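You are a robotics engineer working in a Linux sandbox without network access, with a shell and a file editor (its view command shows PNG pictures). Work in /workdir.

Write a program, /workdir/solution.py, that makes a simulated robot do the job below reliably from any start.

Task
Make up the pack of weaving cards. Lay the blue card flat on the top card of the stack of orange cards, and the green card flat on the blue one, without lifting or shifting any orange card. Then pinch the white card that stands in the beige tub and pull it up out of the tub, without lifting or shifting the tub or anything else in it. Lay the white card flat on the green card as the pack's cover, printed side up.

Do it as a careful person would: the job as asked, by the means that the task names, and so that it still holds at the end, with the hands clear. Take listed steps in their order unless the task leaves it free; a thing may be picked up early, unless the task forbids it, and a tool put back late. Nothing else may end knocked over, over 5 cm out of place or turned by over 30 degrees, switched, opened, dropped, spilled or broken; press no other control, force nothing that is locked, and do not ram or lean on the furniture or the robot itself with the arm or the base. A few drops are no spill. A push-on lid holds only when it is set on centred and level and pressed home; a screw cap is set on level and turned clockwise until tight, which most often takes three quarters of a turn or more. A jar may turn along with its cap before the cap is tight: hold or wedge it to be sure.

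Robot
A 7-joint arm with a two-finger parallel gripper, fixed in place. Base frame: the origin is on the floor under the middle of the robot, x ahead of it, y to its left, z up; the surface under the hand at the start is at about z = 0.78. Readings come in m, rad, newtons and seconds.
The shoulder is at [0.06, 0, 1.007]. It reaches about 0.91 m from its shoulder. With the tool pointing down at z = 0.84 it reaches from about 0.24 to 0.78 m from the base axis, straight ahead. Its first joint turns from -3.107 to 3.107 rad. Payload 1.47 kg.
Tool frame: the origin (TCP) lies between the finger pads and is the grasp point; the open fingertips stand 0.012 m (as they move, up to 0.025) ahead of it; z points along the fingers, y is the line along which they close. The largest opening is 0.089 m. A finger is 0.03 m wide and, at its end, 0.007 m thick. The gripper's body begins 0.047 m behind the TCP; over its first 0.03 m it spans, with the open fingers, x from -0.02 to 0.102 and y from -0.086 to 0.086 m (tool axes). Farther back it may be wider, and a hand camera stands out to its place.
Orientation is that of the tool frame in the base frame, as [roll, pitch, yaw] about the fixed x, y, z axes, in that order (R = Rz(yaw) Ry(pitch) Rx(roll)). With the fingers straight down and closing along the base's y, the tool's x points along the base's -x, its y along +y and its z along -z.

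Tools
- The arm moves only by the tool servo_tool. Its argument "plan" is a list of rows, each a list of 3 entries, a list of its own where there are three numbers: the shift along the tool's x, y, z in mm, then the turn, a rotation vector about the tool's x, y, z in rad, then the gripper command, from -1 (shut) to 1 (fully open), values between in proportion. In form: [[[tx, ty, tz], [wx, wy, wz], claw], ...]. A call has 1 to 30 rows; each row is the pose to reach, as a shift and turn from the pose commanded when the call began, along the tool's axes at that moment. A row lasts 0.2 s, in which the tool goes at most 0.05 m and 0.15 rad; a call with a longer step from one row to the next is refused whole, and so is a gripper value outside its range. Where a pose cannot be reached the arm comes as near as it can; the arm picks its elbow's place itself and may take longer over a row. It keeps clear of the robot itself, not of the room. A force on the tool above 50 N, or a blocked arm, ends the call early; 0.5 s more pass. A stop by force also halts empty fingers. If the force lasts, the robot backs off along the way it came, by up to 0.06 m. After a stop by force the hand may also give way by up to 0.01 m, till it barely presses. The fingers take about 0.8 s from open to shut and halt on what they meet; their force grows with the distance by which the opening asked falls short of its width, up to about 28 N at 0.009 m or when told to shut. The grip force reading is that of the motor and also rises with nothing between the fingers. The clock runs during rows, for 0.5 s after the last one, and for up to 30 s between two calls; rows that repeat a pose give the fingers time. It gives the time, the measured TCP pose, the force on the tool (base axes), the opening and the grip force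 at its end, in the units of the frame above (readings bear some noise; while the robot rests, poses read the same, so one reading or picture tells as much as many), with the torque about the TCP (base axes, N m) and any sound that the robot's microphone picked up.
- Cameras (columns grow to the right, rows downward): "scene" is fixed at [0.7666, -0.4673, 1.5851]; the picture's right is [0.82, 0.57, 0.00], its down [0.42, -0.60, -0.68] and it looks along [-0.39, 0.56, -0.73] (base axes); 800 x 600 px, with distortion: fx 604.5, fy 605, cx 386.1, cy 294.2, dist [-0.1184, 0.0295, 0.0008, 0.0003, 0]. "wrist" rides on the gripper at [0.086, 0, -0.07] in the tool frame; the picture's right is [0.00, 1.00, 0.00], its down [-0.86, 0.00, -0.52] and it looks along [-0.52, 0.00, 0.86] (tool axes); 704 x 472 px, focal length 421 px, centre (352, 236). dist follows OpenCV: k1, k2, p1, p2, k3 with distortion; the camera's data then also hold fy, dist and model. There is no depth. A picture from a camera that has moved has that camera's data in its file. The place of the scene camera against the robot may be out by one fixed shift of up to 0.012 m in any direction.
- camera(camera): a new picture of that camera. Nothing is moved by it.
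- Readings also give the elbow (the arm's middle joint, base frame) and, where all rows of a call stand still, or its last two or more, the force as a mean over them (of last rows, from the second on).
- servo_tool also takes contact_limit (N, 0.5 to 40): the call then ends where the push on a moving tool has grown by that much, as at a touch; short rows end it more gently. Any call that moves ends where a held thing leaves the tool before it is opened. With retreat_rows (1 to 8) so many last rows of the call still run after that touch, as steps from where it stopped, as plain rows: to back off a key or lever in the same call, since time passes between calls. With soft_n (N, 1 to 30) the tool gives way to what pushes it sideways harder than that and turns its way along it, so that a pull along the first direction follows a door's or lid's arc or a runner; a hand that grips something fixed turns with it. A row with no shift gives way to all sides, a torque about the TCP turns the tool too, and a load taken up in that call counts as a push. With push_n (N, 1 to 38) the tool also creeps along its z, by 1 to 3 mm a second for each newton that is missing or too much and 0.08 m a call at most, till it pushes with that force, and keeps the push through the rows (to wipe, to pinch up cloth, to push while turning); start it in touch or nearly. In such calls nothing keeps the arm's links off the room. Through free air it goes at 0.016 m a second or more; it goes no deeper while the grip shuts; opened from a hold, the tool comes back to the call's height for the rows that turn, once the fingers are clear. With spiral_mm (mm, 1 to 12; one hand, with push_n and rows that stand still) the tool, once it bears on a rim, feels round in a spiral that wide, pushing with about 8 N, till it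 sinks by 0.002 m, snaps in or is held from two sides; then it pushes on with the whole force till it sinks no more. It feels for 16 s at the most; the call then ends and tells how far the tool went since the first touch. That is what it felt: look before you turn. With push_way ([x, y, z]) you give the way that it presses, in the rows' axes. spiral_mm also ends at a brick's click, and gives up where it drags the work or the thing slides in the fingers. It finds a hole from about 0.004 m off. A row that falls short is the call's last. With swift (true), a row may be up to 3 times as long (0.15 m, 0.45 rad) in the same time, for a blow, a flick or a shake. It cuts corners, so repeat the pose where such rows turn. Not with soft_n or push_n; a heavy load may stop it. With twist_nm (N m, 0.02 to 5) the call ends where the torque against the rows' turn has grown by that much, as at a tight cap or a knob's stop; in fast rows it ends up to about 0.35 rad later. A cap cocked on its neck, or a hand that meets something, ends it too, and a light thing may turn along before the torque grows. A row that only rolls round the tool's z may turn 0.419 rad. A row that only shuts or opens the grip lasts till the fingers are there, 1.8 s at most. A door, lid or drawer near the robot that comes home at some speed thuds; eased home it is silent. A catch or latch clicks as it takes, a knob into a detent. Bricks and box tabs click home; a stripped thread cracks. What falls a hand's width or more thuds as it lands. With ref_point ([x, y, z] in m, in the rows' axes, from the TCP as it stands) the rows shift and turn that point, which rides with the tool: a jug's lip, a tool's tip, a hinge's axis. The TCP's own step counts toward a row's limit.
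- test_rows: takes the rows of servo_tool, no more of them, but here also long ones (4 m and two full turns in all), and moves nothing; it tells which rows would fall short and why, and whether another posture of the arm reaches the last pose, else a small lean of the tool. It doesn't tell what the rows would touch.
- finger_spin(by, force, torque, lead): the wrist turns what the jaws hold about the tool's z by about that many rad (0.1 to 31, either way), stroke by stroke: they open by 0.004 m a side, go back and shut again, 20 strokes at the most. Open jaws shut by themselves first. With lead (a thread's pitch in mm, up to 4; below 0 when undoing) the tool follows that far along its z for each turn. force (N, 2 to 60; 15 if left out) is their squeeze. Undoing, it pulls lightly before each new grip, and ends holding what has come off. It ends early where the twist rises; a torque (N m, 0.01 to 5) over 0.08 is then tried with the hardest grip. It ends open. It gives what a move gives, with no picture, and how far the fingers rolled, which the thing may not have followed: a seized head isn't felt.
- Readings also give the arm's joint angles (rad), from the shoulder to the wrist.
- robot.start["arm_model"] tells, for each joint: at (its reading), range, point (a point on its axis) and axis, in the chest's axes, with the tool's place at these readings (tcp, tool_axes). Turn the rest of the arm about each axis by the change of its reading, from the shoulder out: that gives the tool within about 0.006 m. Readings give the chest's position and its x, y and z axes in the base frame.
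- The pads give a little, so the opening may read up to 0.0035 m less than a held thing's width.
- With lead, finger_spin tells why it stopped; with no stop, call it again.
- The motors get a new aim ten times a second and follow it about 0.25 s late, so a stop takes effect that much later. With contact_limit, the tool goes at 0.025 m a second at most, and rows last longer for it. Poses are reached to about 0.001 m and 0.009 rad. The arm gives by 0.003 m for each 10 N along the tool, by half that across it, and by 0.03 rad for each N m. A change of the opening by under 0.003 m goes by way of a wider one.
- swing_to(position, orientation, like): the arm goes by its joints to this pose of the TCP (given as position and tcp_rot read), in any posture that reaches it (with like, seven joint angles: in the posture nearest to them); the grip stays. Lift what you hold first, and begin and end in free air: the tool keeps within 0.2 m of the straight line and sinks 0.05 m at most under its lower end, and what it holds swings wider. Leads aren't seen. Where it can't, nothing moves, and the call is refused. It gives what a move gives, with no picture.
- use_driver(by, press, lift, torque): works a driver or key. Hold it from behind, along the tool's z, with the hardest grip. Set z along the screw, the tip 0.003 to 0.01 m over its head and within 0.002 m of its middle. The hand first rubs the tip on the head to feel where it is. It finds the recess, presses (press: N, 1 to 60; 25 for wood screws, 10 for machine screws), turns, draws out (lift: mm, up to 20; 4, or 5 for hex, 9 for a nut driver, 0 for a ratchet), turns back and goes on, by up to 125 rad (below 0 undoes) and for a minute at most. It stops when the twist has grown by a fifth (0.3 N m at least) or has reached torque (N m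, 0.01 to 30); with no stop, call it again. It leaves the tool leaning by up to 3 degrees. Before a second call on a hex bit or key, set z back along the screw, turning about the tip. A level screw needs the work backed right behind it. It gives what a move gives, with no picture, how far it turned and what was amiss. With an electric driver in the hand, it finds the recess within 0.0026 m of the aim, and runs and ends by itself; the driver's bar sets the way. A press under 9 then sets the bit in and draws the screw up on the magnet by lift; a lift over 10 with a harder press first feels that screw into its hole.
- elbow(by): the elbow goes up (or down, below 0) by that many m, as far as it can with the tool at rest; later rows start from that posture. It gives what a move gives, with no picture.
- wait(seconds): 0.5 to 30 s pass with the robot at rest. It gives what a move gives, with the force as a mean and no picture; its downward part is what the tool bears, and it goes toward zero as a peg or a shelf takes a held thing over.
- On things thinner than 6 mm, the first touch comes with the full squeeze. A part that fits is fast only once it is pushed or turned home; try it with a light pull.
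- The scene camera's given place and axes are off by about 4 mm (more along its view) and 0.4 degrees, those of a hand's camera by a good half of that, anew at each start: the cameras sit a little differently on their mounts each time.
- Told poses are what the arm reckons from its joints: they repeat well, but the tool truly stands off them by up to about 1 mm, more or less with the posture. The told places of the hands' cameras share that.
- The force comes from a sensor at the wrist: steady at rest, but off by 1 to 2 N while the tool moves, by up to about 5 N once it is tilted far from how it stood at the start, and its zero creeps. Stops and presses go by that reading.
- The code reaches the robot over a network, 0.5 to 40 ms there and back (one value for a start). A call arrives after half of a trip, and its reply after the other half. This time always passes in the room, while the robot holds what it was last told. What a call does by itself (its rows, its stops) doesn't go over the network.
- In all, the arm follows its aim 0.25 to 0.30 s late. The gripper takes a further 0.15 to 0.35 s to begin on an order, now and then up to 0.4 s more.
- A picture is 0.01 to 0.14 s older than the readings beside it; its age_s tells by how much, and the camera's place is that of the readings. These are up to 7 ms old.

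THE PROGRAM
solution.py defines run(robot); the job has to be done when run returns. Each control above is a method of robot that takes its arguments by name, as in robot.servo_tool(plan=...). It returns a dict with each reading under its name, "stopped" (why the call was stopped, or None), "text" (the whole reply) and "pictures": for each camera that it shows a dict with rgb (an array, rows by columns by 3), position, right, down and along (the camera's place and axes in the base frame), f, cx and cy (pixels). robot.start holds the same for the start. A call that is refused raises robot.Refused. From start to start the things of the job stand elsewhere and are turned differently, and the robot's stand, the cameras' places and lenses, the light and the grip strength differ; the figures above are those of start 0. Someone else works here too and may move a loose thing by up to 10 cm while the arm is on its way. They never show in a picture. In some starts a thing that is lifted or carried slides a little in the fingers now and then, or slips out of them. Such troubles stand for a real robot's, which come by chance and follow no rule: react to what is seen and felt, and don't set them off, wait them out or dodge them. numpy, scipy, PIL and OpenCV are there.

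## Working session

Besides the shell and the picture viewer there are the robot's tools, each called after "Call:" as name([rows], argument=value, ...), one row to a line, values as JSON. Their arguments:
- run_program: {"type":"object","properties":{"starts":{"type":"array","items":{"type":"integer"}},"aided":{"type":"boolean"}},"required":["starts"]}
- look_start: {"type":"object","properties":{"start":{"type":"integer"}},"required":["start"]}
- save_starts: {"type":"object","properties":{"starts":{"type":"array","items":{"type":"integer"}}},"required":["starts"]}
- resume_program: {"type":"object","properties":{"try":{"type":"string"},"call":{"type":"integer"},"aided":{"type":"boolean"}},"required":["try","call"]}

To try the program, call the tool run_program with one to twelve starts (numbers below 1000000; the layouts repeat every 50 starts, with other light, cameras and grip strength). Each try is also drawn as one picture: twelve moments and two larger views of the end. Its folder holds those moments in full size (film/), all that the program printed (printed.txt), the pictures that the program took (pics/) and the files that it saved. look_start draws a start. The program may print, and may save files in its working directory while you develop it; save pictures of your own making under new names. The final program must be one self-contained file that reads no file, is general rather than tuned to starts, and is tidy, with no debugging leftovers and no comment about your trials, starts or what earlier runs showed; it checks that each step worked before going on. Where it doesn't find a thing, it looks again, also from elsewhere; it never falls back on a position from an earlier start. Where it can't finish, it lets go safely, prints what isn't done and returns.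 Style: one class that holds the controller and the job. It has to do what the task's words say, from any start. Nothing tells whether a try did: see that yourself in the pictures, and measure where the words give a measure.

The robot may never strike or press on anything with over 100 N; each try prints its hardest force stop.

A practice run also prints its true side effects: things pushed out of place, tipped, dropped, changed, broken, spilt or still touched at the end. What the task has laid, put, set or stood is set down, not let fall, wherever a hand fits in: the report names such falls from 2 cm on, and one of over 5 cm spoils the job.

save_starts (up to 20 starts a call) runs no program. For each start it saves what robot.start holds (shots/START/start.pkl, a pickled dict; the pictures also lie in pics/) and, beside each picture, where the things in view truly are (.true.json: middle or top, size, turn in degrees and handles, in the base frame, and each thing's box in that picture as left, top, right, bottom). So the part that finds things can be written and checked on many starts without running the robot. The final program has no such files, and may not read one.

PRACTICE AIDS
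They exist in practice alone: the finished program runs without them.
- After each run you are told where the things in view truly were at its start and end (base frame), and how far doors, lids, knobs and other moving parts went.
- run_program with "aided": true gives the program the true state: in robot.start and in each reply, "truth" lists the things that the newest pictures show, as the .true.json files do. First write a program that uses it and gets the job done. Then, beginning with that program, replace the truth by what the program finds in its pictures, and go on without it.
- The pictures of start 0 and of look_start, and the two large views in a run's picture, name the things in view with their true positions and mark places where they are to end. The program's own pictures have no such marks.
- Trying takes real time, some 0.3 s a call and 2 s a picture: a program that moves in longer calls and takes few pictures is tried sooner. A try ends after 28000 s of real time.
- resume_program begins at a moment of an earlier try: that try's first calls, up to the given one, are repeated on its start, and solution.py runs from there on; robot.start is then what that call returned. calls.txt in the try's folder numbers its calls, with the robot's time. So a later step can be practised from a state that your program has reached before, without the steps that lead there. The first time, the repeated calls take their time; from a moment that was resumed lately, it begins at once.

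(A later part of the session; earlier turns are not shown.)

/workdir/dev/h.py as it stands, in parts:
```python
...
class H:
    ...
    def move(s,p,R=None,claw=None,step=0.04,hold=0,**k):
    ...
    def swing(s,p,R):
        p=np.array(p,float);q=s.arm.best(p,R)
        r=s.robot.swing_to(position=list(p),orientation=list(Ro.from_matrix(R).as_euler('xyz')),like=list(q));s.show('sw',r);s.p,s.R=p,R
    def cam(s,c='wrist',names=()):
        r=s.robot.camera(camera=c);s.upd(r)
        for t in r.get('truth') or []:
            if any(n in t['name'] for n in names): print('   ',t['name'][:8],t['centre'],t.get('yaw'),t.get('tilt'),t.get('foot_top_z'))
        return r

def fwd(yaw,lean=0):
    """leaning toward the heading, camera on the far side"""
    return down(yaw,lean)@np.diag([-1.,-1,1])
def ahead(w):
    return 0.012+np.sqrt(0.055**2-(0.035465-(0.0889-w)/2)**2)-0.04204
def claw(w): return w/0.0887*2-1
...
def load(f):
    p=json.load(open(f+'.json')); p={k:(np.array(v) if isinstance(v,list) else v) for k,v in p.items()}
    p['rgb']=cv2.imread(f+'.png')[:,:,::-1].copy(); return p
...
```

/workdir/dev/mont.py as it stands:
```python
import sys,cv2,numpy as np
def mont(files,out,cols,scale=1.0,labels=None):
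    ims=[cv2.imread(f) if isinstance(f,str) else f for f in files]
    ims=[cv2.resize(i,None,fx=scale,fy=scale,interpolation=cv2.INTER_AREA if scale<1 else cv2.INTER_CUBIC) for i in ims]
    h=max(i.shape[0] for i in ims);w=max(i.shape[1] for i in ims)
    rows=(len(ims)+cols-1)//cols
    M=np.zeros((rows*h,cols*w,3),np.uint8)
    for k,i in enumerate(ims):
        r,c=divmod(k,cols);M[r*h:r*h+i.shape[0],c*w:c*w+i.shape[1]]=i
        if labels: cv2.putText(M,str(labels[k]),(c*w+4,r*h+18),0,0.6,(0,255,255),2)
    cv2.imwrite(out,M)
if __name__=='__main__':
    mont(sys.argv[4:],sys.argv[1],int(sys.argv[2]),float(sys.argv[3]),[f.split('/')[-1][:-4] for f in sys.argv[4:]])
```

View /workdir/dev/a.png

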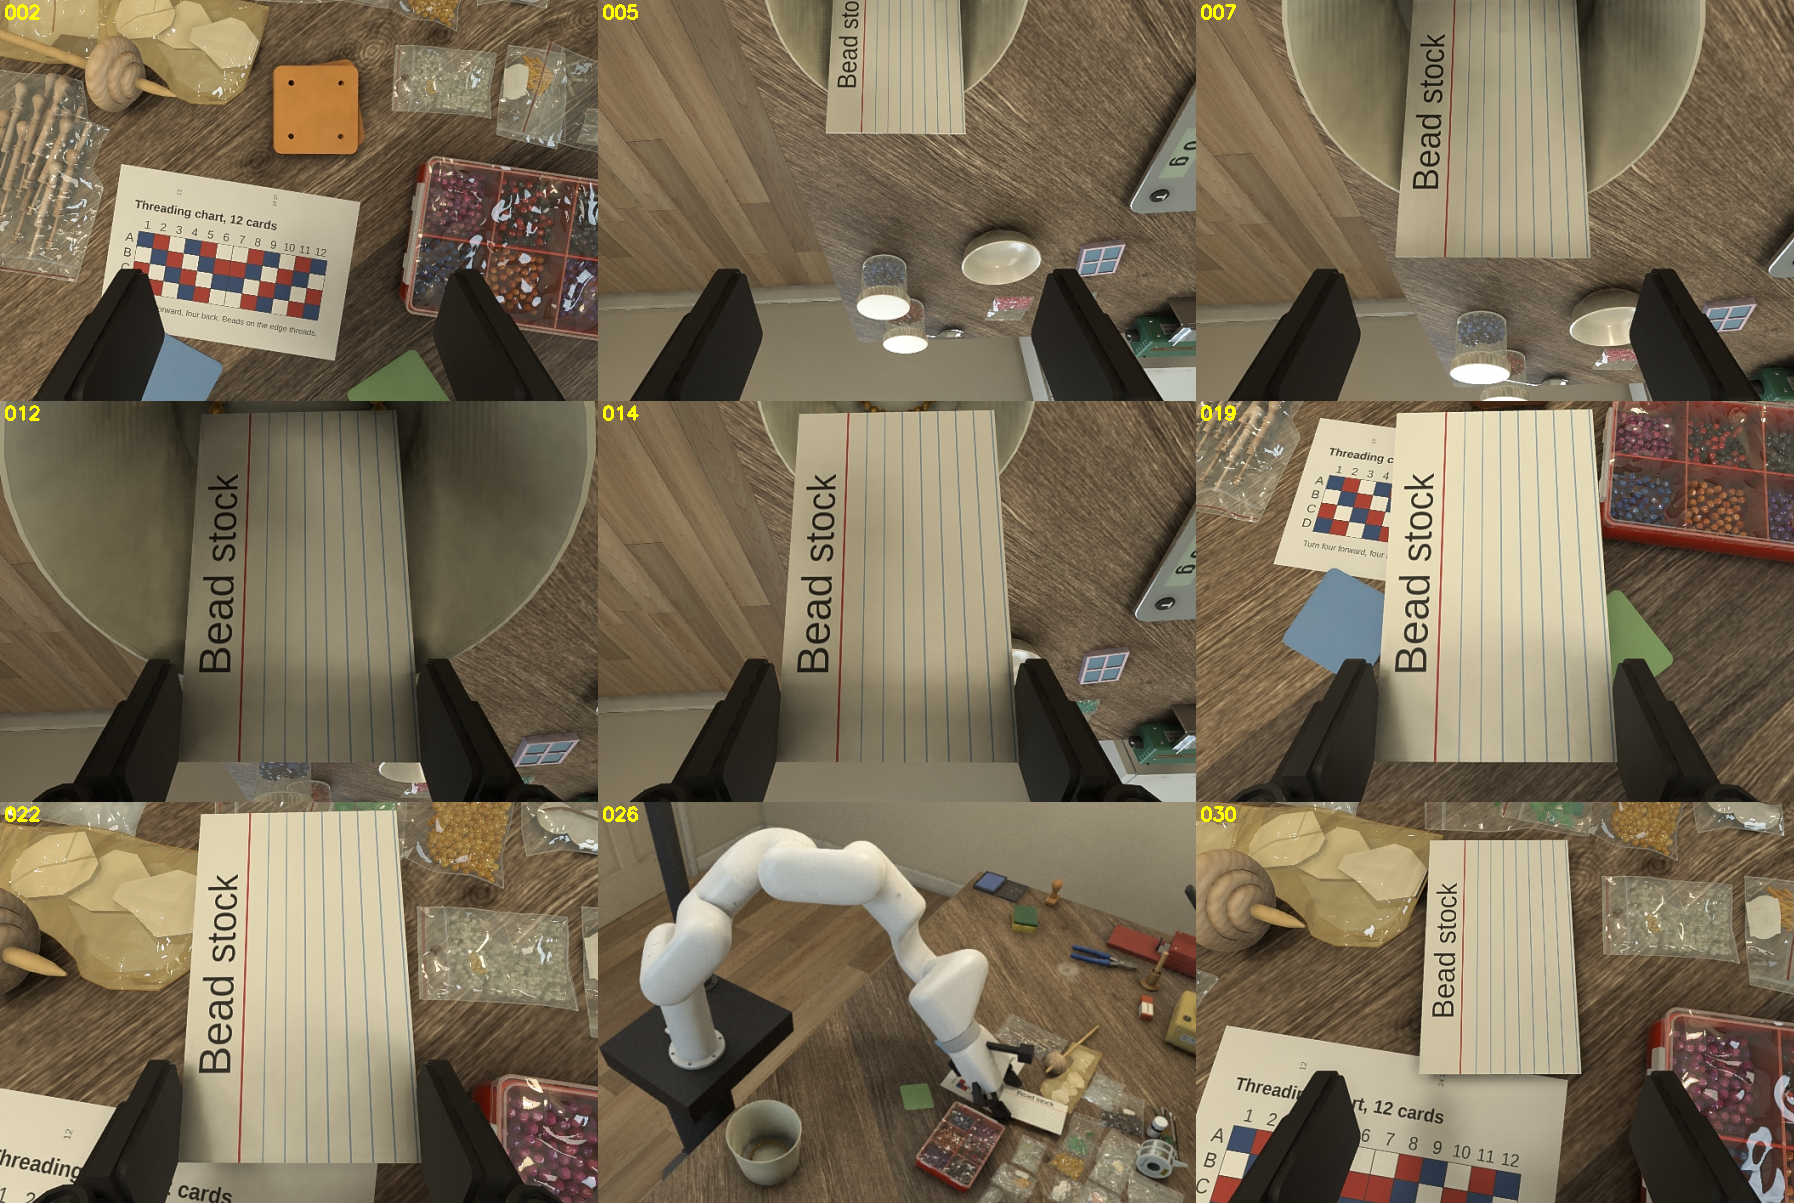

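```bash
cd /workdir
cat > solution.py <<'E'
import sys,pickle
sys.path.insert(0,'/workdir/dev')
from h import *
def run(robot):
    h=H(robot); h.quiet=True
    out={}
    def at(cam,R): return np.array(cam)-R@[0.086,0,-0.07]
    def shot(tag):
        r=h.cam(); out[tag]=dict(r['pictures']['wrist'],tcp=r['position'],rot=r['tcp_rot'],w=r['grip_width'],q=r['joint angles'])
    L=np.radians(31)
    R=fwd(0,L)
    h.swing(at([0.42,0.42,1.22],R),R);shot('s0')
    h.move(at([0.52,0.22,1.22],R));shot('s1')
    h.move(at([0.42,-0.05,1.22],R));shot('s2')
    t=np.array(h.T['waste tub']['centre'])
    h.move(at([t[0],t[1],1.10],R));shot('tub')
    g=h.T['pasteboard stock card']; c=np.array(g['centre']); y=np.radians(g['yaw']); t=np.radians(g['tilt'])
    C=(Ro.from_euler('z',y)*Ro.from_euler('y',t)).as_matrix()
    G=fwd(0,np.radians(45)); off=np.array([-0.0635+0.022,0,0.0])-G@[0,0,ahead(0.076)]
    p=c+C@off;R=C@G
    h.swing(p+[0,0,0.13],R);h.move(p+[0,0,0.06]+C@[0.01,0,0]);shot('w0')
    h.move(p+[0,0,0.025]);shot('w1');h.move(p+[0,0,0.13])
    s=np.array(h.T['weaving card']['centre']);R=fwd(np.radians(7),np.radians(25))
    h.swing(s+[-0.06,0,0.2],R);h.move(s+[-0.03,0,0.06]);shot('stack');h.move(s+[-0.06,0,0.16])
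    for n in('blue','green'):
        c=np.array(h.T[n+' card blank']['centre']);h.move(c+[0,0,0.15],fwd(0),claw(0.016));shot(n)
    h.move([s[0]-0.5,0.4,0.93],R,1);h.move([s[0]-0.5,0.4,0.85],fwd(0,np.radians(25)));shot('edge')
    pickle.dump((out,h.T),open('data.pkl','wb'))
E
```

```text
(no output)
```

Call:
run_program(starts=[1,2,4,6,13,38], aided=true)

```text
start 1: the program crashed; ended at 5 s after 2 calls; force stops 0; side effects: stock card doesn't lie flat; picture: runs/011_start1/film.png
truly, at the start (base frame, m): blue card blank middle [0.392, 0.12, 0.78], turned -155.0 degrees; weaving card middle [0.749, 0.271, 0.789], turned -83.0 degrees; green card blank middle [0.299, 0.2, 0.78], turned -175.0 degrees; pasteboard stock card middle [0.476, 0.259, 0.845], turned -167.0 degrees; waste tub middle [0.45, 0.253, 0.828], turned 103.0 degrees; brass bead bangle middle [0.45, 0.253, 0.787], turned 103.0 degrees; threading chart middle [0.633, 0.32, 0.78], its own corners [[0.577, 0.41, 0.78], [0.571, 0.234, 0.78], [0.689, 0.23, 0.78], [0.695, 0.406, 0.78]], 100% lying open; bead box lid middle [0.671, 0.123, 0.805], turned to -0.0 degrees (shut 0.0, open 170.0); red bead box middle [0.671, 0.12, 0.792], turned -91.0 degrees; lace bobbin bag middle [0.679, 0.467, 0.789], turned -90.0 degrees; weaving card middle [0.749, 0.271, 0.789], turned -83.0 degrees; weaving card middle [0.749, 0.272, 0.788], turned -83.0 degrees; weaving card middle [0.75, 0.271, 0.787], turned -84.0 degrees
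truly, at the end (base frame, m): blue card blank middle [0.392, 0.12, 0.78], turned -155.0 degrees; weaving card middle [0.749, 0.271, 0.789], turned -83.0 degrees; green card blank middle [0.299, 0.2, 0.78], turned -175.0 degrees; pasteboard stock card middle [0.476, 0.259, 0.845], turned -167.0 degrees; waste tub middle [0.45, 0.253, 0.828], turned 103.0 degrees; brass bead bangle middle [0.45, 0.253, 0.787], turned 103.0 degrees; threading chart middle [0.633, 0.32, 0.78], its own corners [[0.577, 0.41, 0.78], [0.571, 0.234, 0.78], [0.689, 0.23, 0.78], [0.695, 0.406, 0.78]], 100% lying open; lace bobbin bag middle [0.679, 0.467, 0.789], turned -90.0 degrees
truly, parts that move: bead box lid turns from 0 (shut) to 170 (open) degrees: -0 at the start, -0 to -0 on the way, -0 at the end
Traceback (most recent call last):
  File "solution.py", line 12, in run
    h.swing(at([0.42,0.42,1.22],R),R);shot('s0')
                                      ~~~~^^^^^^
  File "solution.py", line 9, in shot
    r=h.cam(); out[tag]=dict(r['pictures']['wrist'],tcp=r['position'],rot=r['tcp_rot'],w=r['grip_width'],q=r['joint angles'])
                                                        ~^^^^^^^^^^^^
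KeyError: 'position'

start 2: the program crashed; ended at 5 s after 2 calls; force stops 0; side effects: stock card doesn't lie flat; picture: runs/011_start2/film.png
truly, at the start (base frame, m): blue card blank middle [0.495, 0.203, 0.78], turned -42.0 degrees; weaving card middle [0.799, 0.221, 0.789], turned -83.0 degrees; green card blank middle [0.566, 0.032, 0.78], turned 104.0 degrees; pasteboard stock card middle [0.504, -0.138, 0.845], turned 139.0 degrees; waste tub middle [0.484, -0.12, 0.828], turned 49.0 degrees
truly, at the end (base frame, m): blue card blank middle [0.495, 0.203, 0.78], turned -42.0 degrees; weaving card middle [0.799, 0.221, 0.789], turned -83.0 degrees; green card blank middle [0.566, 0.032, 0.78], turned 104.0 degrees; pasteboard stock card middle [0.504, -0.138, 0.845], turned 139.0 degrees; waste tub middle [0.484, -0.12, 0.828], turned 49.0 degrees
Traceback (most recent call last):
  File "solution.py", line 12, in run
    h.swing(at([0.42,0.42,1.22],R),R);shot('s0')
                                      ~~~~^^^^^^
  File "solution.py", line 9, in shot
    r=h.cam(); out[tag]=dict(r['pictures']['wrist'],tcp=r['position'],rot=r['tcp_rot'],w=r['grip_width'],q=r['joint angles'])
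                                                        ~^^^^^^^^^^^^
KeyError: 'position'

start 4: the program crashed; ended at 5 s after 2 calls; force stops 0; side effects: stock card doesn't lie flat; picture: runs/011_start4/film.png
truly, at the start (base frame, m): blue card blank middle [0.532, 0.298, 0.78], turned -158.0 degrees; weaving card middle [0.799, 0.271, 0.789], turned -83.0 degrees; green card blank middle [0.38, 0.298, 0.78], turned 88.0 degrees; pasteboard stock card middle [0.588, 0.101, 0.845], turned -144.0 degrees; waste tub middle [0.566, 0.085, 0.828], turned 126.0 degrees; brass bead bangle middle [0.566, 0.085, 0.787], turned 126.0 degrees
truly, at the end (base frame, m): blue card blank middle [0.532, 0.298, 0.78], turned -158.0 degrees; weaving card middle [0.799, 0.271, 0.789], turned -83.0 degrees; green card blank middle [0.38, 0.298, 0.78], turned 88.0 degrees; pasteboard stock card middle [0.588, 0.101, 0.845], turned -144.0 degrees; waste tub middle [0.566, 0.085, 0.828], turned 126.0 degrees
Traceback (most recent call last):
  File "solution.py", line 12, in run
    h.swing(at([0.42,0.42,1.22],R),R);shot('s0')
                                      ~~~~^^^^^^
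  File "solution.py", line 9, in shot
    r=h.cam(); out[tag]=dict(r['pictures']['wrist'],tcp=r['position'],rot=r['tcp_rot'],w=r['grip_width'],q=r['joint angles'])
                                                        ~^^^^^^^^^^^^
KeyError: 'position'

start 6: the program crashed; ended at 5 s after 2 calls; force stops 0; side effects: stock card doesn't lie flat; picture: runs/011_start6/film.png
truly, at the start (base frame, m): blue card blank middle [0.405, 0.448, 0.78], turned 145.0 degrees; weaving card middle [0.799, 0.321, 0.789], turned -83.0 degrees; green card blank middle [0.488, 0.435, 0.78], turned -113.0 degrees; pasteboard stock card middle [0.524, 0.172, 0.845], turned -43.0 degrees; waste tub middle [0.543, 0.154, 0.828], turned -133.0 degrees; brass bead bangle middle [0.543, 0.154, 0.787], turned -133.0 degrees; bead box lid middle [0.721, 0.173, 0.805], turned to -0.0 degrees (shut 0.0, open 170.0); red bead box middle [0.721, 0.17, 0.792], turned -91.0 degrees; black bead bag middle [0.83, 0.115, 0.786], turned -90.0 degrees; threading chart middle [0.683, 0.37, 0.78], its own corners [[0.627, 0.46, 0.78], [0.621, 0.284, 0.78], [0.739, 0.28, 0.78], [0.745, 0.456, 0.78]], 100% lying open
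truly, at the end (base frame, m): blue card blank middle [0.405, 0.448, 0.78], turned 145.0 degrees; weaving card middle [0.799, 0.321, 0.789], turned -83.0 degrees; green card blank middle [0.488, 0.435, 0.78], turned -113.0 degrees; pasteboard stock card middle [0.524, 0.172, 0.845], turned -43.0 degrees; waste tub middle [0.543, 0.154, 0.828], turned -133.0 degrees
truly, parts that move: bead box lid turns from 0 (shut) to 170 (open) degrees: -0 at the start, -0 to -0 on the way, -0 at the end
Traceback (most recent call last):
  File "solution.py", line 12, in run
    h.swing(at([0.42,0.42,1.22],R),R);shot('s0')
                                      ~~~~^^^^^^
  File "solution.py", line 9, in shot
    r=h.cam(); out[tag]=dict(r['pictures']['wrist'],tcp=r['position'],rot=r['tcp_rot'],w=r['grip_width'],q=r['joint angles'])
                                                        ~^^^^^^^^^^^^
KeyError: 'position'

start 13: the program crashed; ended at 3 s after 2 calls; force stops 0; side effects: stock card doesn't lie flat; picture: runs/011_start13/film.png
truly, at the start (base frame, m): blue card blank middle [0.449, 0.342, 0.78], turned -136.0 degrees; weaving card middle [0.699, 0.221, 0.789], turned -83.0 degrees; green card blank middle [0.245, 0.031, 0.78], turned 95.0 degrees; pasteboard stock card middle [0.431, -0.144, 0.845], turned -147.0 degrees; waste tub middle [0.409, -0.159, 0.828], turned 123.0 degrees; brass bead bangle middle [0.409, -0.159, 0.787], turned 123.0 degrees; bead box lid middle [0.621, 0.073, 0.805], turned to -0.0 degrees (shut 0.0, open 170.0); red bead box middle [0.621, 0.07, 0.792], turned -91.0 degrees; bead scale tare button middle [0.604, -0.375, 0.799], slid to -0.0 (shut 0.0, open 0.002); measuring jug middle [0.76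, -0.178, 0.852], turned 180.0 degrees; bead scale middle [0.69, -0.32, 0.789], turned -90.0 degrees; bead dish middle [0.45, -0.47, 0.796], turned -90.0 degrees; black bead bag middle [0.73, 0.015, 0.786], turned -90.0 degrees; gold bugle bead bag middle [0.73, 0.066, 0.783], turned -90.0 degrees; blue bead jar middle [0.3, -0.51, 0.81], turned -90.0 degrees
truly, at the end (base frame, m): blue card blank middle [0.449, 0.342, 0.78], turned -136.0 degrees; weaving card middle [0.699, 0.221, 0.789], turned -83.0 degrees; green card blank middle [0.245, 0.031, 0.78], turned 95.0 degrees; pasteboard stock card middle [0.431, -0.144, 0.845], turned -147.0 degrees; waste tub middle [0.409, -0.159, 0.828], turned 123.0 degrees; lace bobbin bag middle [0.629, 0.417, 0.789], turned -90.0 degrees; threading chart middle [0.583, 0.27, 0.78], its own corners [[0.527, 0.36, 0.78], [0.521, 0.184, 0.78], [0.639, 0.18, 0.78], [0.645, 0.356, 0.78]], 100% lying open
truly, parts that move: bead box lid turns from 0 (shut) to 170 (open) degrees: -0 at the start, -0 to -0 on the way, -0 at the end; bead scale tare button slides from 0 (shut) to 2 (open) mm: -0 at the start, -0 to -0 on the way, -0 at the end
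Traceback (most recent call last):
  File "solution.py", line 12, in run
    h.swing(at([0.42,0.42,1.22],R),R);shot('s0')
                                      ~~~~^^^^^^
  File "solution.py", line 9, in shot
    r=h.cam(); out[tag]=dict(r['pictures']['wrist'],tcp=r['position'],rot=r['tcp_rot'],w=r['grip_width'],q=r['joint angles'])
                                                        ~^^^^^^^^^^^^
KeyError: 'position'

start 38: the program crashed; ended at 5 s after 2 calls; force stops 0; side effects: stock card doesn't lie flat; picture: runs/011_start38/film.png
truly, at the start (base frame, m): blue card blank middle [0.413, 0.233, 0.78], turned -63.0 degrees; weaving card middle [0.699, 0.271, 0.789], turned -83.0 degrees; green card blank middle [0.296, 0.273, 0.78], turned -89.0 degrees; pasteboard stock card middle [0.307, 0.054, 0.838], turned 34.0 degrees; waste tub middle [0.317, 0.061, 0.828], turned -54.0 degrees; brass bead bangle middle [0.317, 0.061, 0.787], turned -54.0 degrees; bead box lid middle [0.621, 0.123, 0.805], turned to -0.0 degrees (shut 0.0, open 170.0); red bead box middle [0.621, 0.12, 0.792], turned -91.0 degrees
truly, at the end (base frame, m): blue card blank middle [0.413, 0.233, 0.78], turned -63.0 degrees; weaving card middle [0.699, 0.271, 0.789], turned -83.0 degrees; green card blank middle [0.296, 0.273, 0.78], turned -89.0 degrees; pasteboard stock card middle [0.307, 0.054, 0.838], turned 34.0 degrees; waste tub middle [0.317, 0.061, 0.828], turned -54.0 degrees; threading chart middle [0.583, 0.32, 0.78], its own corners [[0.527, 0.41, 0.78], [0.521, 0.234, 0.78], [0.639, 0.23, 0.78], [0.645, 0.406, 0.78]], 100% lying open; lace bobbin bag middle [0.629, 0.467, 0.789], turned -90.0 degrees; drop spindle middle [0.72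, 0.479, 0.796], turned -13.0 degrees
truly, parts that move: bead box lid turns from 0 (shut) to 170 (open) degrees: -0 at the start, -0 to -0 on the way, -0 at the end
Traceback (most recent call last):
  File "solution.py", line 12, in run
    h.swing(at([0.42,0.42,1.22],R),R);shot('s0')
                                      ~~~~^^^^^^
  File "solution.py", line 9, in shot
    r=h.cam(); out[tag]=dict(r['pictures']['wrist'],tcp=r['position'],rot=r['tcp_rot'],w=r['grip_width'],q=r['joint angles'])
                                                        ~^^^^^^^^^^^^
KeyError: 'position'
```

```bash
cd /workdir; rm -rf runs/011_*; sed -i "s/tcp=r\['position'\],rot=r\['tcp_rot'\],w=r\['grip_width'\],q=r\['joint angles'\]/tcp=h.r['position'],rot=h.r['tcp_rot'],w=h.r['grip_width'],q=h.r['joint angles']/" solution.py; python3 - <<'E'
import pickle,numpy as np
from scipy.spatial.transform import Rotation as Ro
o=[]
for s in range(40):
    d=pickle.load(open(f'shots/{s}/start.pkl','rb'));p=d['pictures']['wrist'];R=Ro.from_euler('xyz',d['tcp_rot']).as_matrix()
    o.append(np.r_[R.T@(p['position']-d['position']),R.T@p['along'],R.T@p['right'],p['f'],p['cx'],p['cy'],d['grip_width']])
    if 'dist' in p: print(s,'dist')
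o=np.array(o);np.set_printoptions(precision=4,suppress=True,linewidth=200);print(o.mean(0));print(o.std(0));print(o.min(0));print(o.max(0))
E
```

```text
[  0.0856  -0.0001  -0.0709  -0.5172  -0.0001   0.8559  -0.       1.       0.0001 420.9    352.     236.       0.0888]
[0.0004 0.0004 0.0002 0.0008 0.001  0.0005 0.0011 0.     0.0012 0.     0.     0.     0.0001]
[  0.085   -0.0006  -0.0713  -0.5187  -0.0034   0.855   -0.0021   1.      -0.0017 420.9    352.     236.       0.0887]
[  0.0864   0.0006  -0.0704  -0.5152   0.0022   0.8572   0.002    1.       0.0029 420.9    352.     236.       0.089 ]
```

Call:
run_program(starts=[1,2,4,6,13,38], aided=true)

```text
start 1: the program ran to its end; ended at 34 s after 25 calls; force stops 0; side effects: stock card doesn't lie flat; picture: runs/012_start1/film.png
truly, at the start (base frame, m): blue card blank middle [0.392, 0.12, 0.78], turned -155.0 degrees; weaving card middle [0.749, 0.271, 0.789], turned -83.0 degrees; green card blank middle [0.299, 0.2, 0.78], turned -175.0 degrees; pasteboard stock card middle [0.476, 0.259, 0.845], turned -167.0 degrees; waste tub middle [0.45, 0.253, 0.828], turned 103.0 degrees; brass bead bangle middle [0.45, 0.253, 0.787], turned 103.0 degrees; threading chart middle [0.633, 0.32, 0.78], its own corners [[0.577, 0.41, 0.78], [0.571, 0.234, 0.78], [0.689, 0.23, 0.78], [0.695, 0.406, 0.78]], 100% lying open; bead box lid middle [0.671, 0.123, 0.805], turned to -0.0 degrees (shut 0.0, open 170.0); red bead box middle [0.671, 0.12, 0.792], turned -91.0 degrees; lace bobbin bag middle [0.679, 0.467, 0.789], turned -90.0 degrees; weaving card middle [0.749, 0.271, 0.789], turned -83.0 degrees; weaving card middle [0.749, 0.272, 0.788], turned -83.0 degrees; weaving card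 middle [0.75, 0.271, 0.787], turned -84.0 degrees
truly, at the end (base frame, m): blue card blank middle [0.392, 0.12, 0.78], turned -155.0 degrees; weaving card middle [0.749, 0.271, 0.789], turned -83.0 degrees; green card blank middle [0.299, 0.2, 0.78], turned -175.0 degrees; pasteboard stock card middle [0.476, 0.259, 0.845], turned -167.0 degrees; waste tub middle [0.45, 0.253, 0.828], turned 103.0 degrees; threading chart middle [0.633, 0.32, 0.78], its own corners [[0.577, 0.41, 0.78], [0.571, 0.234, 0.78], [0.689, 0.23, 0.78], [0.695, 0.406, 0.78]], 100% lying open; lace bobbin bag middle [0.679, 0.467, 0.789], turned -90.0 degrees
truly, parts that move: bead box lid turns from 0 (shut) to 170 (open) degrees: -0 at the start, -0 to -0 on the way, -0 at the end

start 2: the program ran to its end; ended at 34 s after 25 calls; force stops 0; side effects: stock card doesn't lie flat; picture: runs/012_start2/film.png
truly, at the start (base frame, m): blue card blank middle [0.495, 0.203, 0.78], turned -42.0 degrees; weaving card middle [0.799, 0.221, 0.789], turned -83.0 degrees; green card blank middle [0.566, 0.032, 0.78], turned 104.0 degrees; pasteboard stock card middle [0.504, -0.138, 0.845], turned 139.0 degrees; waste tub middle [0.484, -0.12, 0.828], turned 49.0 degrees
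truly, at the end (base frame, m): blue card blank middle [0.495, 0.203, 0.78], turned -42.0 degrees; weaving card middle [0.799, 0.221, 0.789], turned -83.0 degrees; green card blank middle [0.566, 0.032, 0.78], turned 104.0 degrees; pasteboard stock card middle [0.504, -0.138, 0.845], turned 139.0 degrees; waste tub middle [0.484, -0.12, 0.828], turned 49.0 degrees; threading chart middle [0.683, 0.27, 0.78], its own corners [[0.627, 0.36, 0.78], [0.621, 0.184, 0.78], [0.739, 0.18, 0.78], [0.745, 0.356, 0.78]], 100% lying open; lace bobbin bag middle [0.729, 0.417, 0.789], turned -90.0 degrees
truly, parts that move: bead box lid turns from 0 (shut) to 170 (open) degrees: -0 at the start, -0 to -0 on the way, -0 at the end; bead scale tare button slides from 0 (shut) to 2 (open) mm: -0 at the start, -0 to -0 on the way, -0 at the end

start 4: the program ran to its end; ended at 30 s after 25 calls; force stops 0; side effects: stock card doesn't lie flat; picture: runs/012_start4/film.png
truly, at the start (base frame, m): blue card blank middle [0.532, 0.298, 0.78], turned -158.0 degrees; weaving card middle [0.799, 0.271, 0.789], turned -83.0 degrees; green card blank middle [0.38, 0.298, 0.78], turned 88.0 degrees; pasteboard stock card middle [0.588, 0.101, 0.845], turned -144.0 degrees; waste tub middle [0.566, 0.085, 0.828], turned 126.0 degrees; brass bead bangle middle [0.566, 0.085, 0.787], turned 126.0 degrees
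truly, at the end (base frame, m): blue card blank middle [0.532, 0.298, 0.78], turned -158.0 degrees; weaving card middle [0.799, 0.271, 0.789], turned -83.0 degrees; green card blank middle [0.38, 0.298, 0.78], turned 88.0 degrees; waste tub middle [0.566, 0.085, 0.828], turned 126.0 degrees; threading chart middle [0.683, 0.32, 0.78], its own corners [[0.627, 0.41, 0.78], [0.621, 0.234, 0.78], [0.739, 0.23, 0.78], [0.745, 0.406, 0.78]], 100% lying open; lace bobbin bag middle [0.729, 0.467, 0.789], turned -90.0 degrees
truly, parts that move: bead box lid turns from 0 (shut) to 170 (open) degrees: -0 at the start, -0 to -0 on the way, -0 at the end

start 6: the program ran to its end; ended at 27 s after 25 calls; force stops 0; side effects: stock card doesn't lie flat; picture: runs/012_start6/film.png
truly, at the start (base frame, m): blue card blank middle [0.405, 0.448, 0.78], turned 145.0 degrees; weaving card middle [0.799, 0.321, 0.789], turned -83.0 degrees; green card blank middle [0.488, 0.435, 0.78], turned -113.0 degrees; pasteboard stock card middle [0.524, 0.172, 0.845], turned -43.0 degrees; waste tub middle [0.543, 0.154, 0.828], turned -133.0 degrees; brass bead bangle middle [0.543, 0.154, 0.787], turned -133.0 degrees; bead box lid middle [0.721, 0.173, 0.805], turned to -0.0 degrees (shut 0.0, open 170.0); red bead box middle [0.721, 0.17, 0.792], turned -91.0 degrees; black bead bag middle [0.83, 0.115, 0.786], turned -90.0 degrees; threading chart middle [0.683, 0.37, 0.78], its own corners [[0.627, 0.46, 0.78], [0.621, 0.284, 0.78], [0.739, 0.28, 0.78], [0.745, 0.456, 0.78]], 100% lying open
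truly, at the end (base frame, m): blue card blank middle [0.405, 0.448, 0.78], turned 145.0 degrees; weaving card middle [0.799, 0.321, 0.789], turned -83.0 degrees; green card blank middle [0.488, 0.435, 0.78], turned -113.0 degrees; pasteboard stock card middle [0.524, 0.172, 0.845], turned -43.0 degrees; waste tub middle [0.543, 0.154, 0.828], turned -133.0 degrees; threading chart middle [0.683, 0.37, 0.78], its own corners [[0.627, 0.46, 0.78], [0.621, 0.284, 0.78], [0.739, 0.28, 0.78], [0.745, 0.456, 0.78]], 100% lying open
truly, parts that move: bead box lid turns from 0 (shut) to 170 (open) degrees: -0 at the start, -0 to -0 on the way, -0 at the end

start 13: the program ran to its end; ended at 29 s after 25 calls; force stops 0; side effects: stock card doesn't lie flat; picture: runs/012_start13/film.png
truly, at the start (base frame, m): blue card blank middle [0.449, 0.342, 0.78], turned -136.0 degrees; weaving card middle [0.699, 0.221, 0.789], turned -83.0 degrees; green card blank middle [0.245, 0.031, 0.78], turned 95.0 degrees; pasteboard stock card middle [0.431, -0.144, 0.845], turned -147.0 degrees; waste tub middle [0.409, -0.159, 0.828], turned 123.0 degrees; brass bead bangle middle [0.409, -0.159, 0.787], turned 123.0 degrees; bead box lid middle [0.621, 0.073, 0.805], turned to -0.0 degrees (shut 0.0, open 170.0); red bead box middle [0.621, 0.07, 0.792], turned -91.0 degrees; bead scale tare button middle [0.604, -0.375, 0.799], slid to -0.0 (shut 0.0, open 0.002); measuring jug middle [0.76, -0.178, 0.852], turned 180.0 degrees; bead scale middle [0.69, -0.32, 0.789], turned -90.0 degrees; bead dish middle [0.45, -0.47, 0.796], turned -90.0 degrees; black bead bag middle [0.73, 0.015, 0.786], turned -90.0 degrees; gold bugle bead bag middle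 [0.73, 0.066, 0.783], turned -90.0 degrees; blue bead jar middle [0.3, -0.51, 0.81], turned -90.0 degrees
truly, at the end (base frame, m): blue card blank middle [0.449, 0.342, 0.78], turned -136.0 degrees; weaving card middle [0.699, 0.221, 0.789], turned -83.0 degrees; green card blank middle [0.245, 0.031, 0.78], turned 95.0 degrees; pasteboard stock card middle [0.431, -0.144, 0.845], turned -147.0 degrees; waste tub middle [0.409, -0.159, 0.828], turned 123.0 degrees; threading chart middle [0.583, 0.27, 0.78], its own corners [[0.527, 0.36, 0.78], [0.521, 0.184, 0.78], [0.639, 0.18, 0.78], [0.645, 0.356, 0.78]], 100% lying open; lace bobbin bag middle [0.629, 0.417, 0.789], turned -90.0 degrees
truly, parts that move: bead box lid turns from 0 (shut) to 170 (open) degrees: -0 at the start, -0 to -0 on the way, -0 at the end; bead scale tare button slides from 0 (shut) to 2 (open) mm: -0 at the start, -0 to -0 on the way, -0 at the end

start 38: the program ran to its end; ended at 27 s after 25 calls; force stops 0; side effects: stock card doesn't lie flat; picture: runs/012_start38/film.png
truly, at the start (base frame, m): blue card blank middle [0.413, 0.233, 0.78], turned -63.0 degrees; weaving card middle [0.699, 0.271, 0.789], turned -83.0 degrees; green card blank middle [0.296, 0.273, 0.78], turned -89.0 degrees; pasteboard stock card middle [0.307, 0.054, 0.838], turned 34.0 degrees; waste tub middle [0.317, 0.061, 0.828], turned -54.0 degrees; brass bead bangle middle [0.317, 0.061, 0.787], turned -54.0 degrees; bead box lid middle [0.621, 0.123, 0.805], turned to -0.0 degrees (shut 0.0, open 170.0); red bead box middle [0.621, 0.12, 0.792], turned -91.0 degrees
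truly, at the end (base frame, m): blue card blank middle [0.413, 0.233, 0.78], turned -63.0 degrees; weaving card middle [0.699, 0.271, 0.789], turned -83.0 degrees; green card blank middle [0.296, 0.273, 0.78], turned -89.0 degrees; pasteboard stock card middle [0.307, 0.054, 0.838], turned 34.0 degrees; waste tub middle [0.317, 0.061, 0.828], turned -54.0 degrees; threading chart middle [0.583, 0.32, 0.78], its own corners [[0.527, 0.41, 0.78], [0.521, 0.234, 0.78], [0.639, 0.23, 0.78], [0.645, 0.406, 0.78]], 100% lying open; lace bobbin bag middle [0.629, 0.467, 0.789], turned -90.0 degrees
truly, parts that move: bead box lid turns from 0 (shut) to 170 (open) degrees: -0 at the start, -0 to -0 on the way, -0 at the end
```

```bash
cd /workdir; mkdir -p dev/data; for s in 1 2 4 6 13 38; do cp runs/012_start$s/data.pkl dev/data/$s.pkl; cat runs/012_start$s/printed.txt; done; python3 - <<'E'
import pickle,sys,numpy as np
sys.path.insert(0,'dev')
from mont import mont
ims=[];lab=[]
for s in (1,4,38):
    d,T=pickle.load(open(f'dev/data/{s}.pkl','rb'))
    print(s,[ (k,np.round(d[k]['q'],1).tolist()) for k in ('s0','w1','edge')])
    for k in ('s0','s2','tub','w0','stack','blue'):
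        ims.append(d[k]['rgb'][:,:,::-1]);lab.append(f'{s}{k}')
mont(ims,'dev/a.png',4,0.62,lab)
E
```

```text
1 [('s0', [1.0, -0.0, 0.1, 1.8, -0.5, 1.2, 1.3]), ('w1', [0.7, 0.0, -0.1, 2.2, -0.1, 0.6, -2.7]), ('edge', [0.3, 0.1, 1.0, 2.4, -0.8, 0.7, 1.9])]
4 [('s0', [0.9, -0.0, 0.2, 1.8, -0.5, 1.2, 1.2]), ('w1', [0.4, 0.2, -0.2, 2.0, 0.2, 0.7, 2.5]), ('edge', [0.7, 0.1, 0.5, 2.4, -0.8, 0.7, 1.8])]
38 [('s0', [1.1, -0.0, 0.0, 1.8, -0.5, 1.2, 1.3]), ('w1', [0.2, -0.8, 0.0, 2.8, -0.0, 1.2, -0.4]), ('edge', [0.5, 0.0, 0.9, 2.4, -0.7, 0.7, 1.9])]
```

View /workdir/dev/a.png

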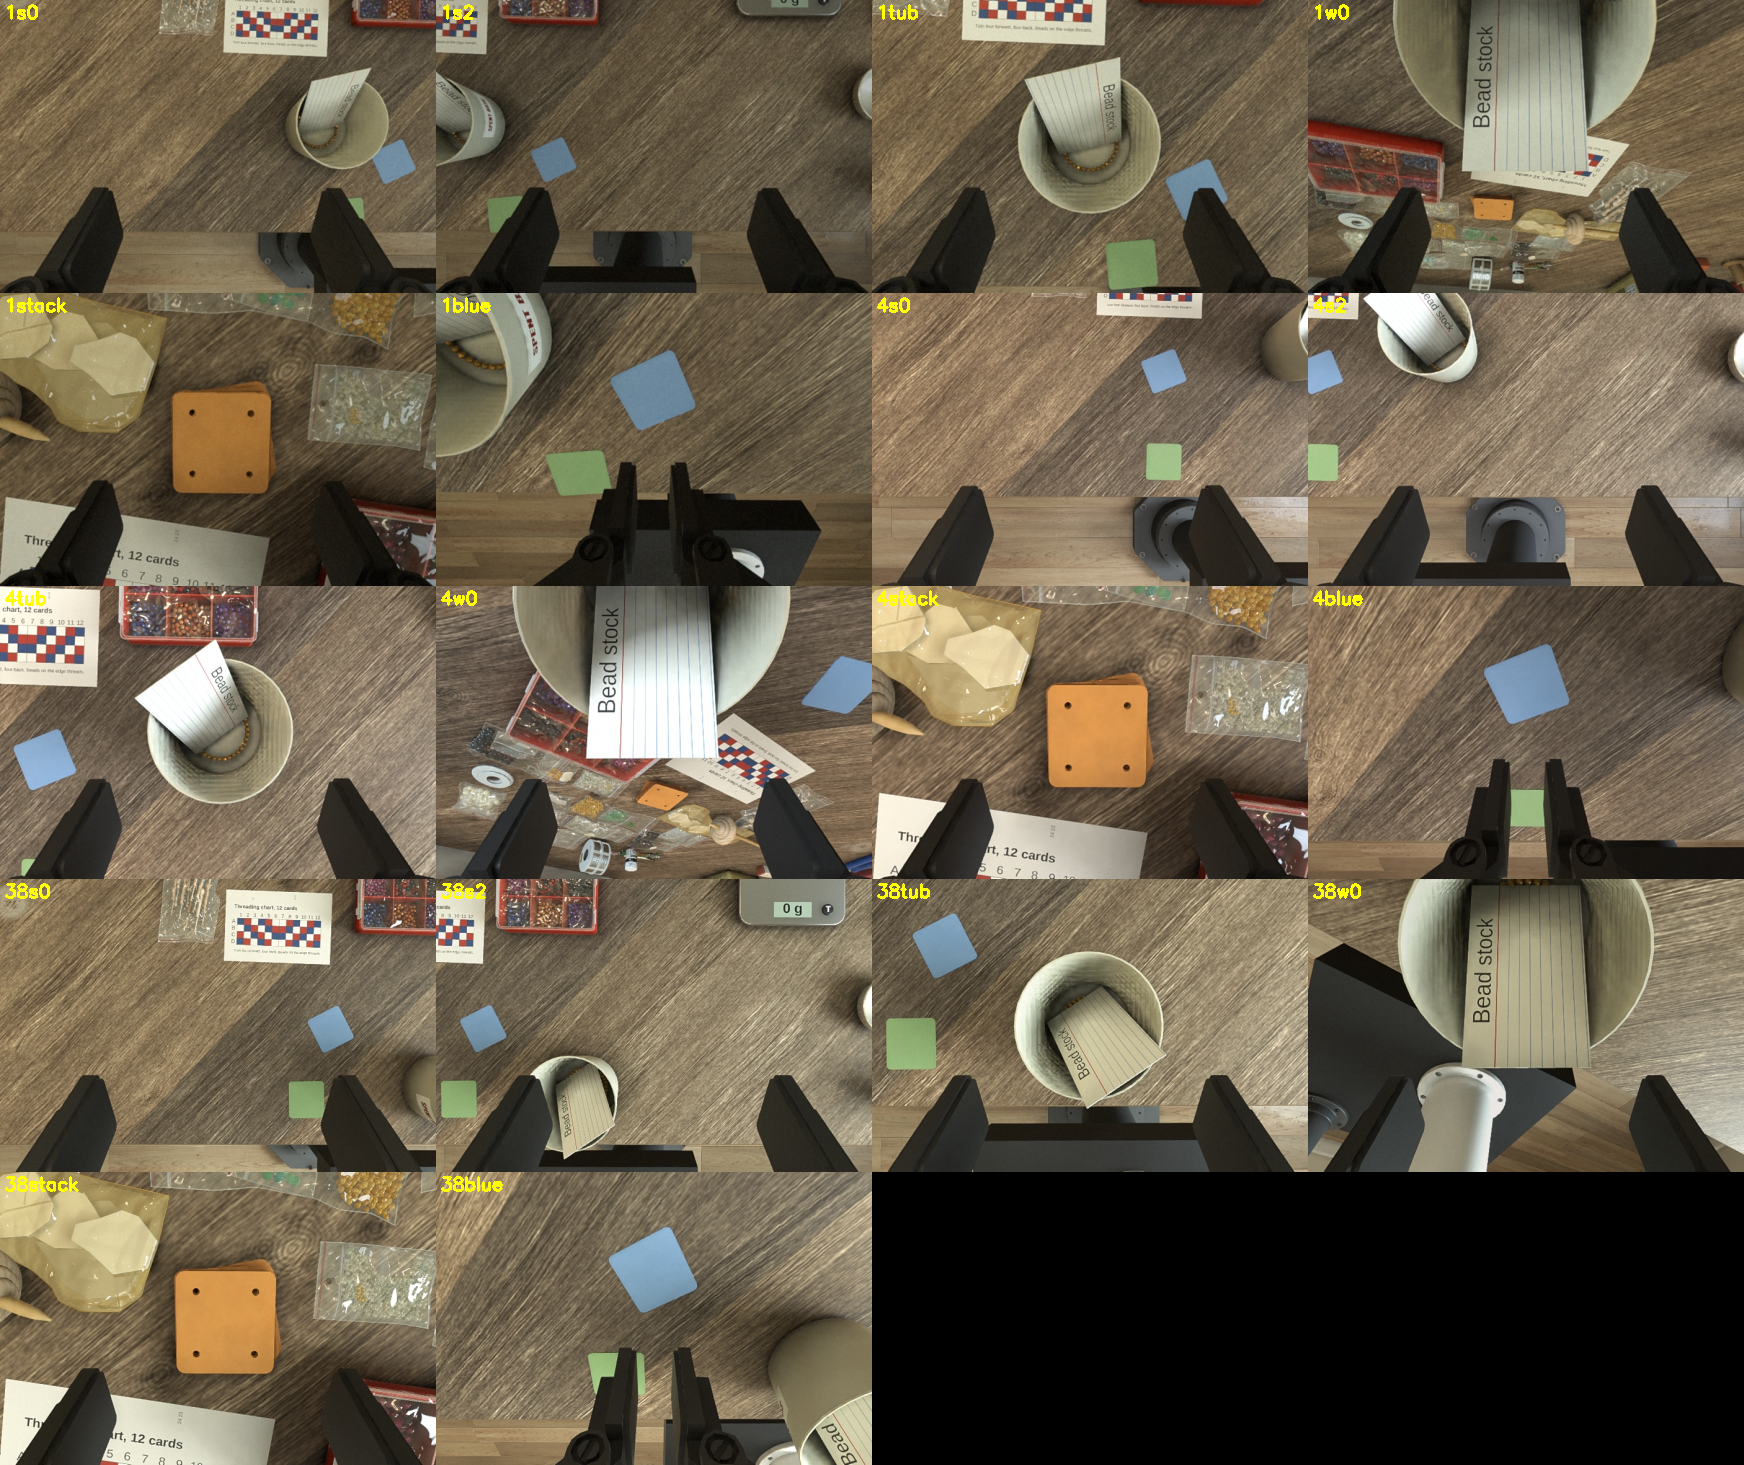

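```bash
cd /workdir; cat > dev/stats.py <<'E'
import pickle,json,sys,numpy as np,cv2
sys.path.insert(0,'dev')
from mont import mont
np.set_printoptions(precision=2,suppress=True,linewidth=200)
def proj(p,X):
    d=np.array(X)-p['position'];x=d@p['right']/(d@p['along']);y=d@p['down']/(d@p['along'])
    if 'dist' in p:
        k=p['dist'];r2=x*x+y*y;s=1+k[0]*r2+k[1]*r2*r2;x,y=x*s,y*s
    return np.array([x*p['f']+p['cx'],y*p.get('fy',p['f'])+p['cy']])
S={}
masks=[];crops=[]
for s in range(40):
    d=pickle.load(open(f'shots/{s}/start.pkl','rb'))
    for c in('wrist','scene'):
        p=d['pictures'][c];im=cv2.blur(p['rgb'].astype(np.float32),(5,5))+1
        T={}
        for t in json.load(open(f'shots/{s}/pics/000_{c}.true.json'))['things']: T.setdefault(t['name'],t)
        pts={n:np.array(T[n]['centre']) for n in('blue card blank','green card blank','weaving card','pasteboard stock card') if n in T}
        if 'waste tub' in T and 'pasteboard stock card' in T:
            tb=np.array(T['waste tub']['centre']);pts['tub']=tb+(tb-pts['pasteboard stock card'])*[1.8,1.8,0]+[0,0,0.03]
            pts['pasteboard stock card']=pts['pasteboard stock card']+(pts['pasteboard stock card']-tb)*[1,1,0]*0.9+[0,0,0.042]
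        pts['wood']=np.array([0.4,0.62,0.78]);pts['wood2']=np.array([0.5,-0.3,0.78])
        for n,X in pts.items():
            u,v=proj(p,X).round().astype(int)
            if 0<=v<im.shape[0] and 0<=u<im.shape[1] and im[v,u].max()>55:
                R,G,B=im[v,u];S.setdefault((n,c),[]).append([np.log(R/G),np.log(B/G),G])
    im=d['pictures']['wrist']['rgb']
    if s<12: crops.append((255*(im[285:472,100:230,::-1]/255.)**0.6).astype(np.uint8))
    masks.append(im.max(2)<50)
for k in sorted(S):
    a=np.array(S[k]);print(k,len(a),'r',np.percentile(a[:,0],[0,10,50,90,100]),'b',np.percentile(a[:,1],[0,10,50,90,100]),'G',np.percentile(a[:,2],[0,50,100]).round())
mont(crops,'dev/a.png',6,2)
E
python3 dev/stats.py
```

```text
('blue card blank', 'scene') 40 r [-0.3  -0.27 -0.22 -0.18 -0.13] b [0.04 0.06 0.12 0.17 0.19] G [105. 146. 173.]
('blue card blank', 'wrist') 24 r [-0.29 -0.26 -0.22 -0.16 -0.12] b [0.04 0.07 0.13 0.17 0.2 ] G [116. 154. 178.]
('green card blank', 'scene') 40 r [-0.27 -0.25 -0.19 -0.15 -0.13] b [-0.54 -0.52 -0.46 -0.39 -0.35] G [123. 154. 181.]
('green card blank', 'wrist') 23 r [-0.26 -0.22 -0.18 -0.13 -0.1 ] b [-0.53 -0.5  -0.45 -0.39 -0.36] G [ 90. 164. 195.]
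('pasteboard stock card', 'scene') 37 r [-0.08 -0.05  0.04  0.1   0.21] b [-0.46 -0.34 -0.2  -0.03  0.01] G [ 49. 149. 246.]
('pasteboard stock card', 'wrist') 17 r [-0.02 -0.01  0.02  0.08  0.11] b [-0.26 -0.23 -0.16 -0.08  0.  ] G [145. 196. 255.]
('tub', 'scene') 40 r [-0.05 -0.01  0.03  0.11  0.14] b [-0.36 -0.32 -0.26 -0.18 -0.11] G [ 57. 110. 158.]
('tub', 'wrist') 15 r [-0.03  0.01  0.04  0.1   0.26] b [-0.7  -0.33 -0.25 -0.18 -0.13] G [ 59. 127. 177.]
('weaving card', 'scene') 40 r [0.29 0.32 0.38 0.41 0.47] b [-0.82 -0.79 -0.73 -0.66 -0.6 ] G [109. 138. 174.]
('weaving card', 'wrist') 28 r [0.25 0.33 0.38 0.42 0.45] b [-0.81 -0.8  -0.71 -0.65 -0.63] G [119. 144. 199.]
('wood', 'scene') 34 r [0.1  0.13 0.18 0.21 0.27] b [-0.4  -0.39 -0.32 -0.27 -0.23] G [ 82.  98. 123.]
('wood', 'wrist') 15 r [0.09 0.13 0.17 0.26 0.26] b [-0.39 -0.38 -0.31 -0.26 -0.25] G [ 91. 108. 133.]
('wood2', 'scene') 29 r [-0.01  0.07  0.14  0.18  0.19] b [-0.35 -0.33 -0.27 -0.19 -0.1 ] G [ 66. 100. 161.]
('wood2', 'wrist') 7 r [0.09 0.11 0.15 0.2  0.2 ] b [-0.33 -0.33 -0.27 -0.25 -0.24] G [ 96. 112. 129.]
```

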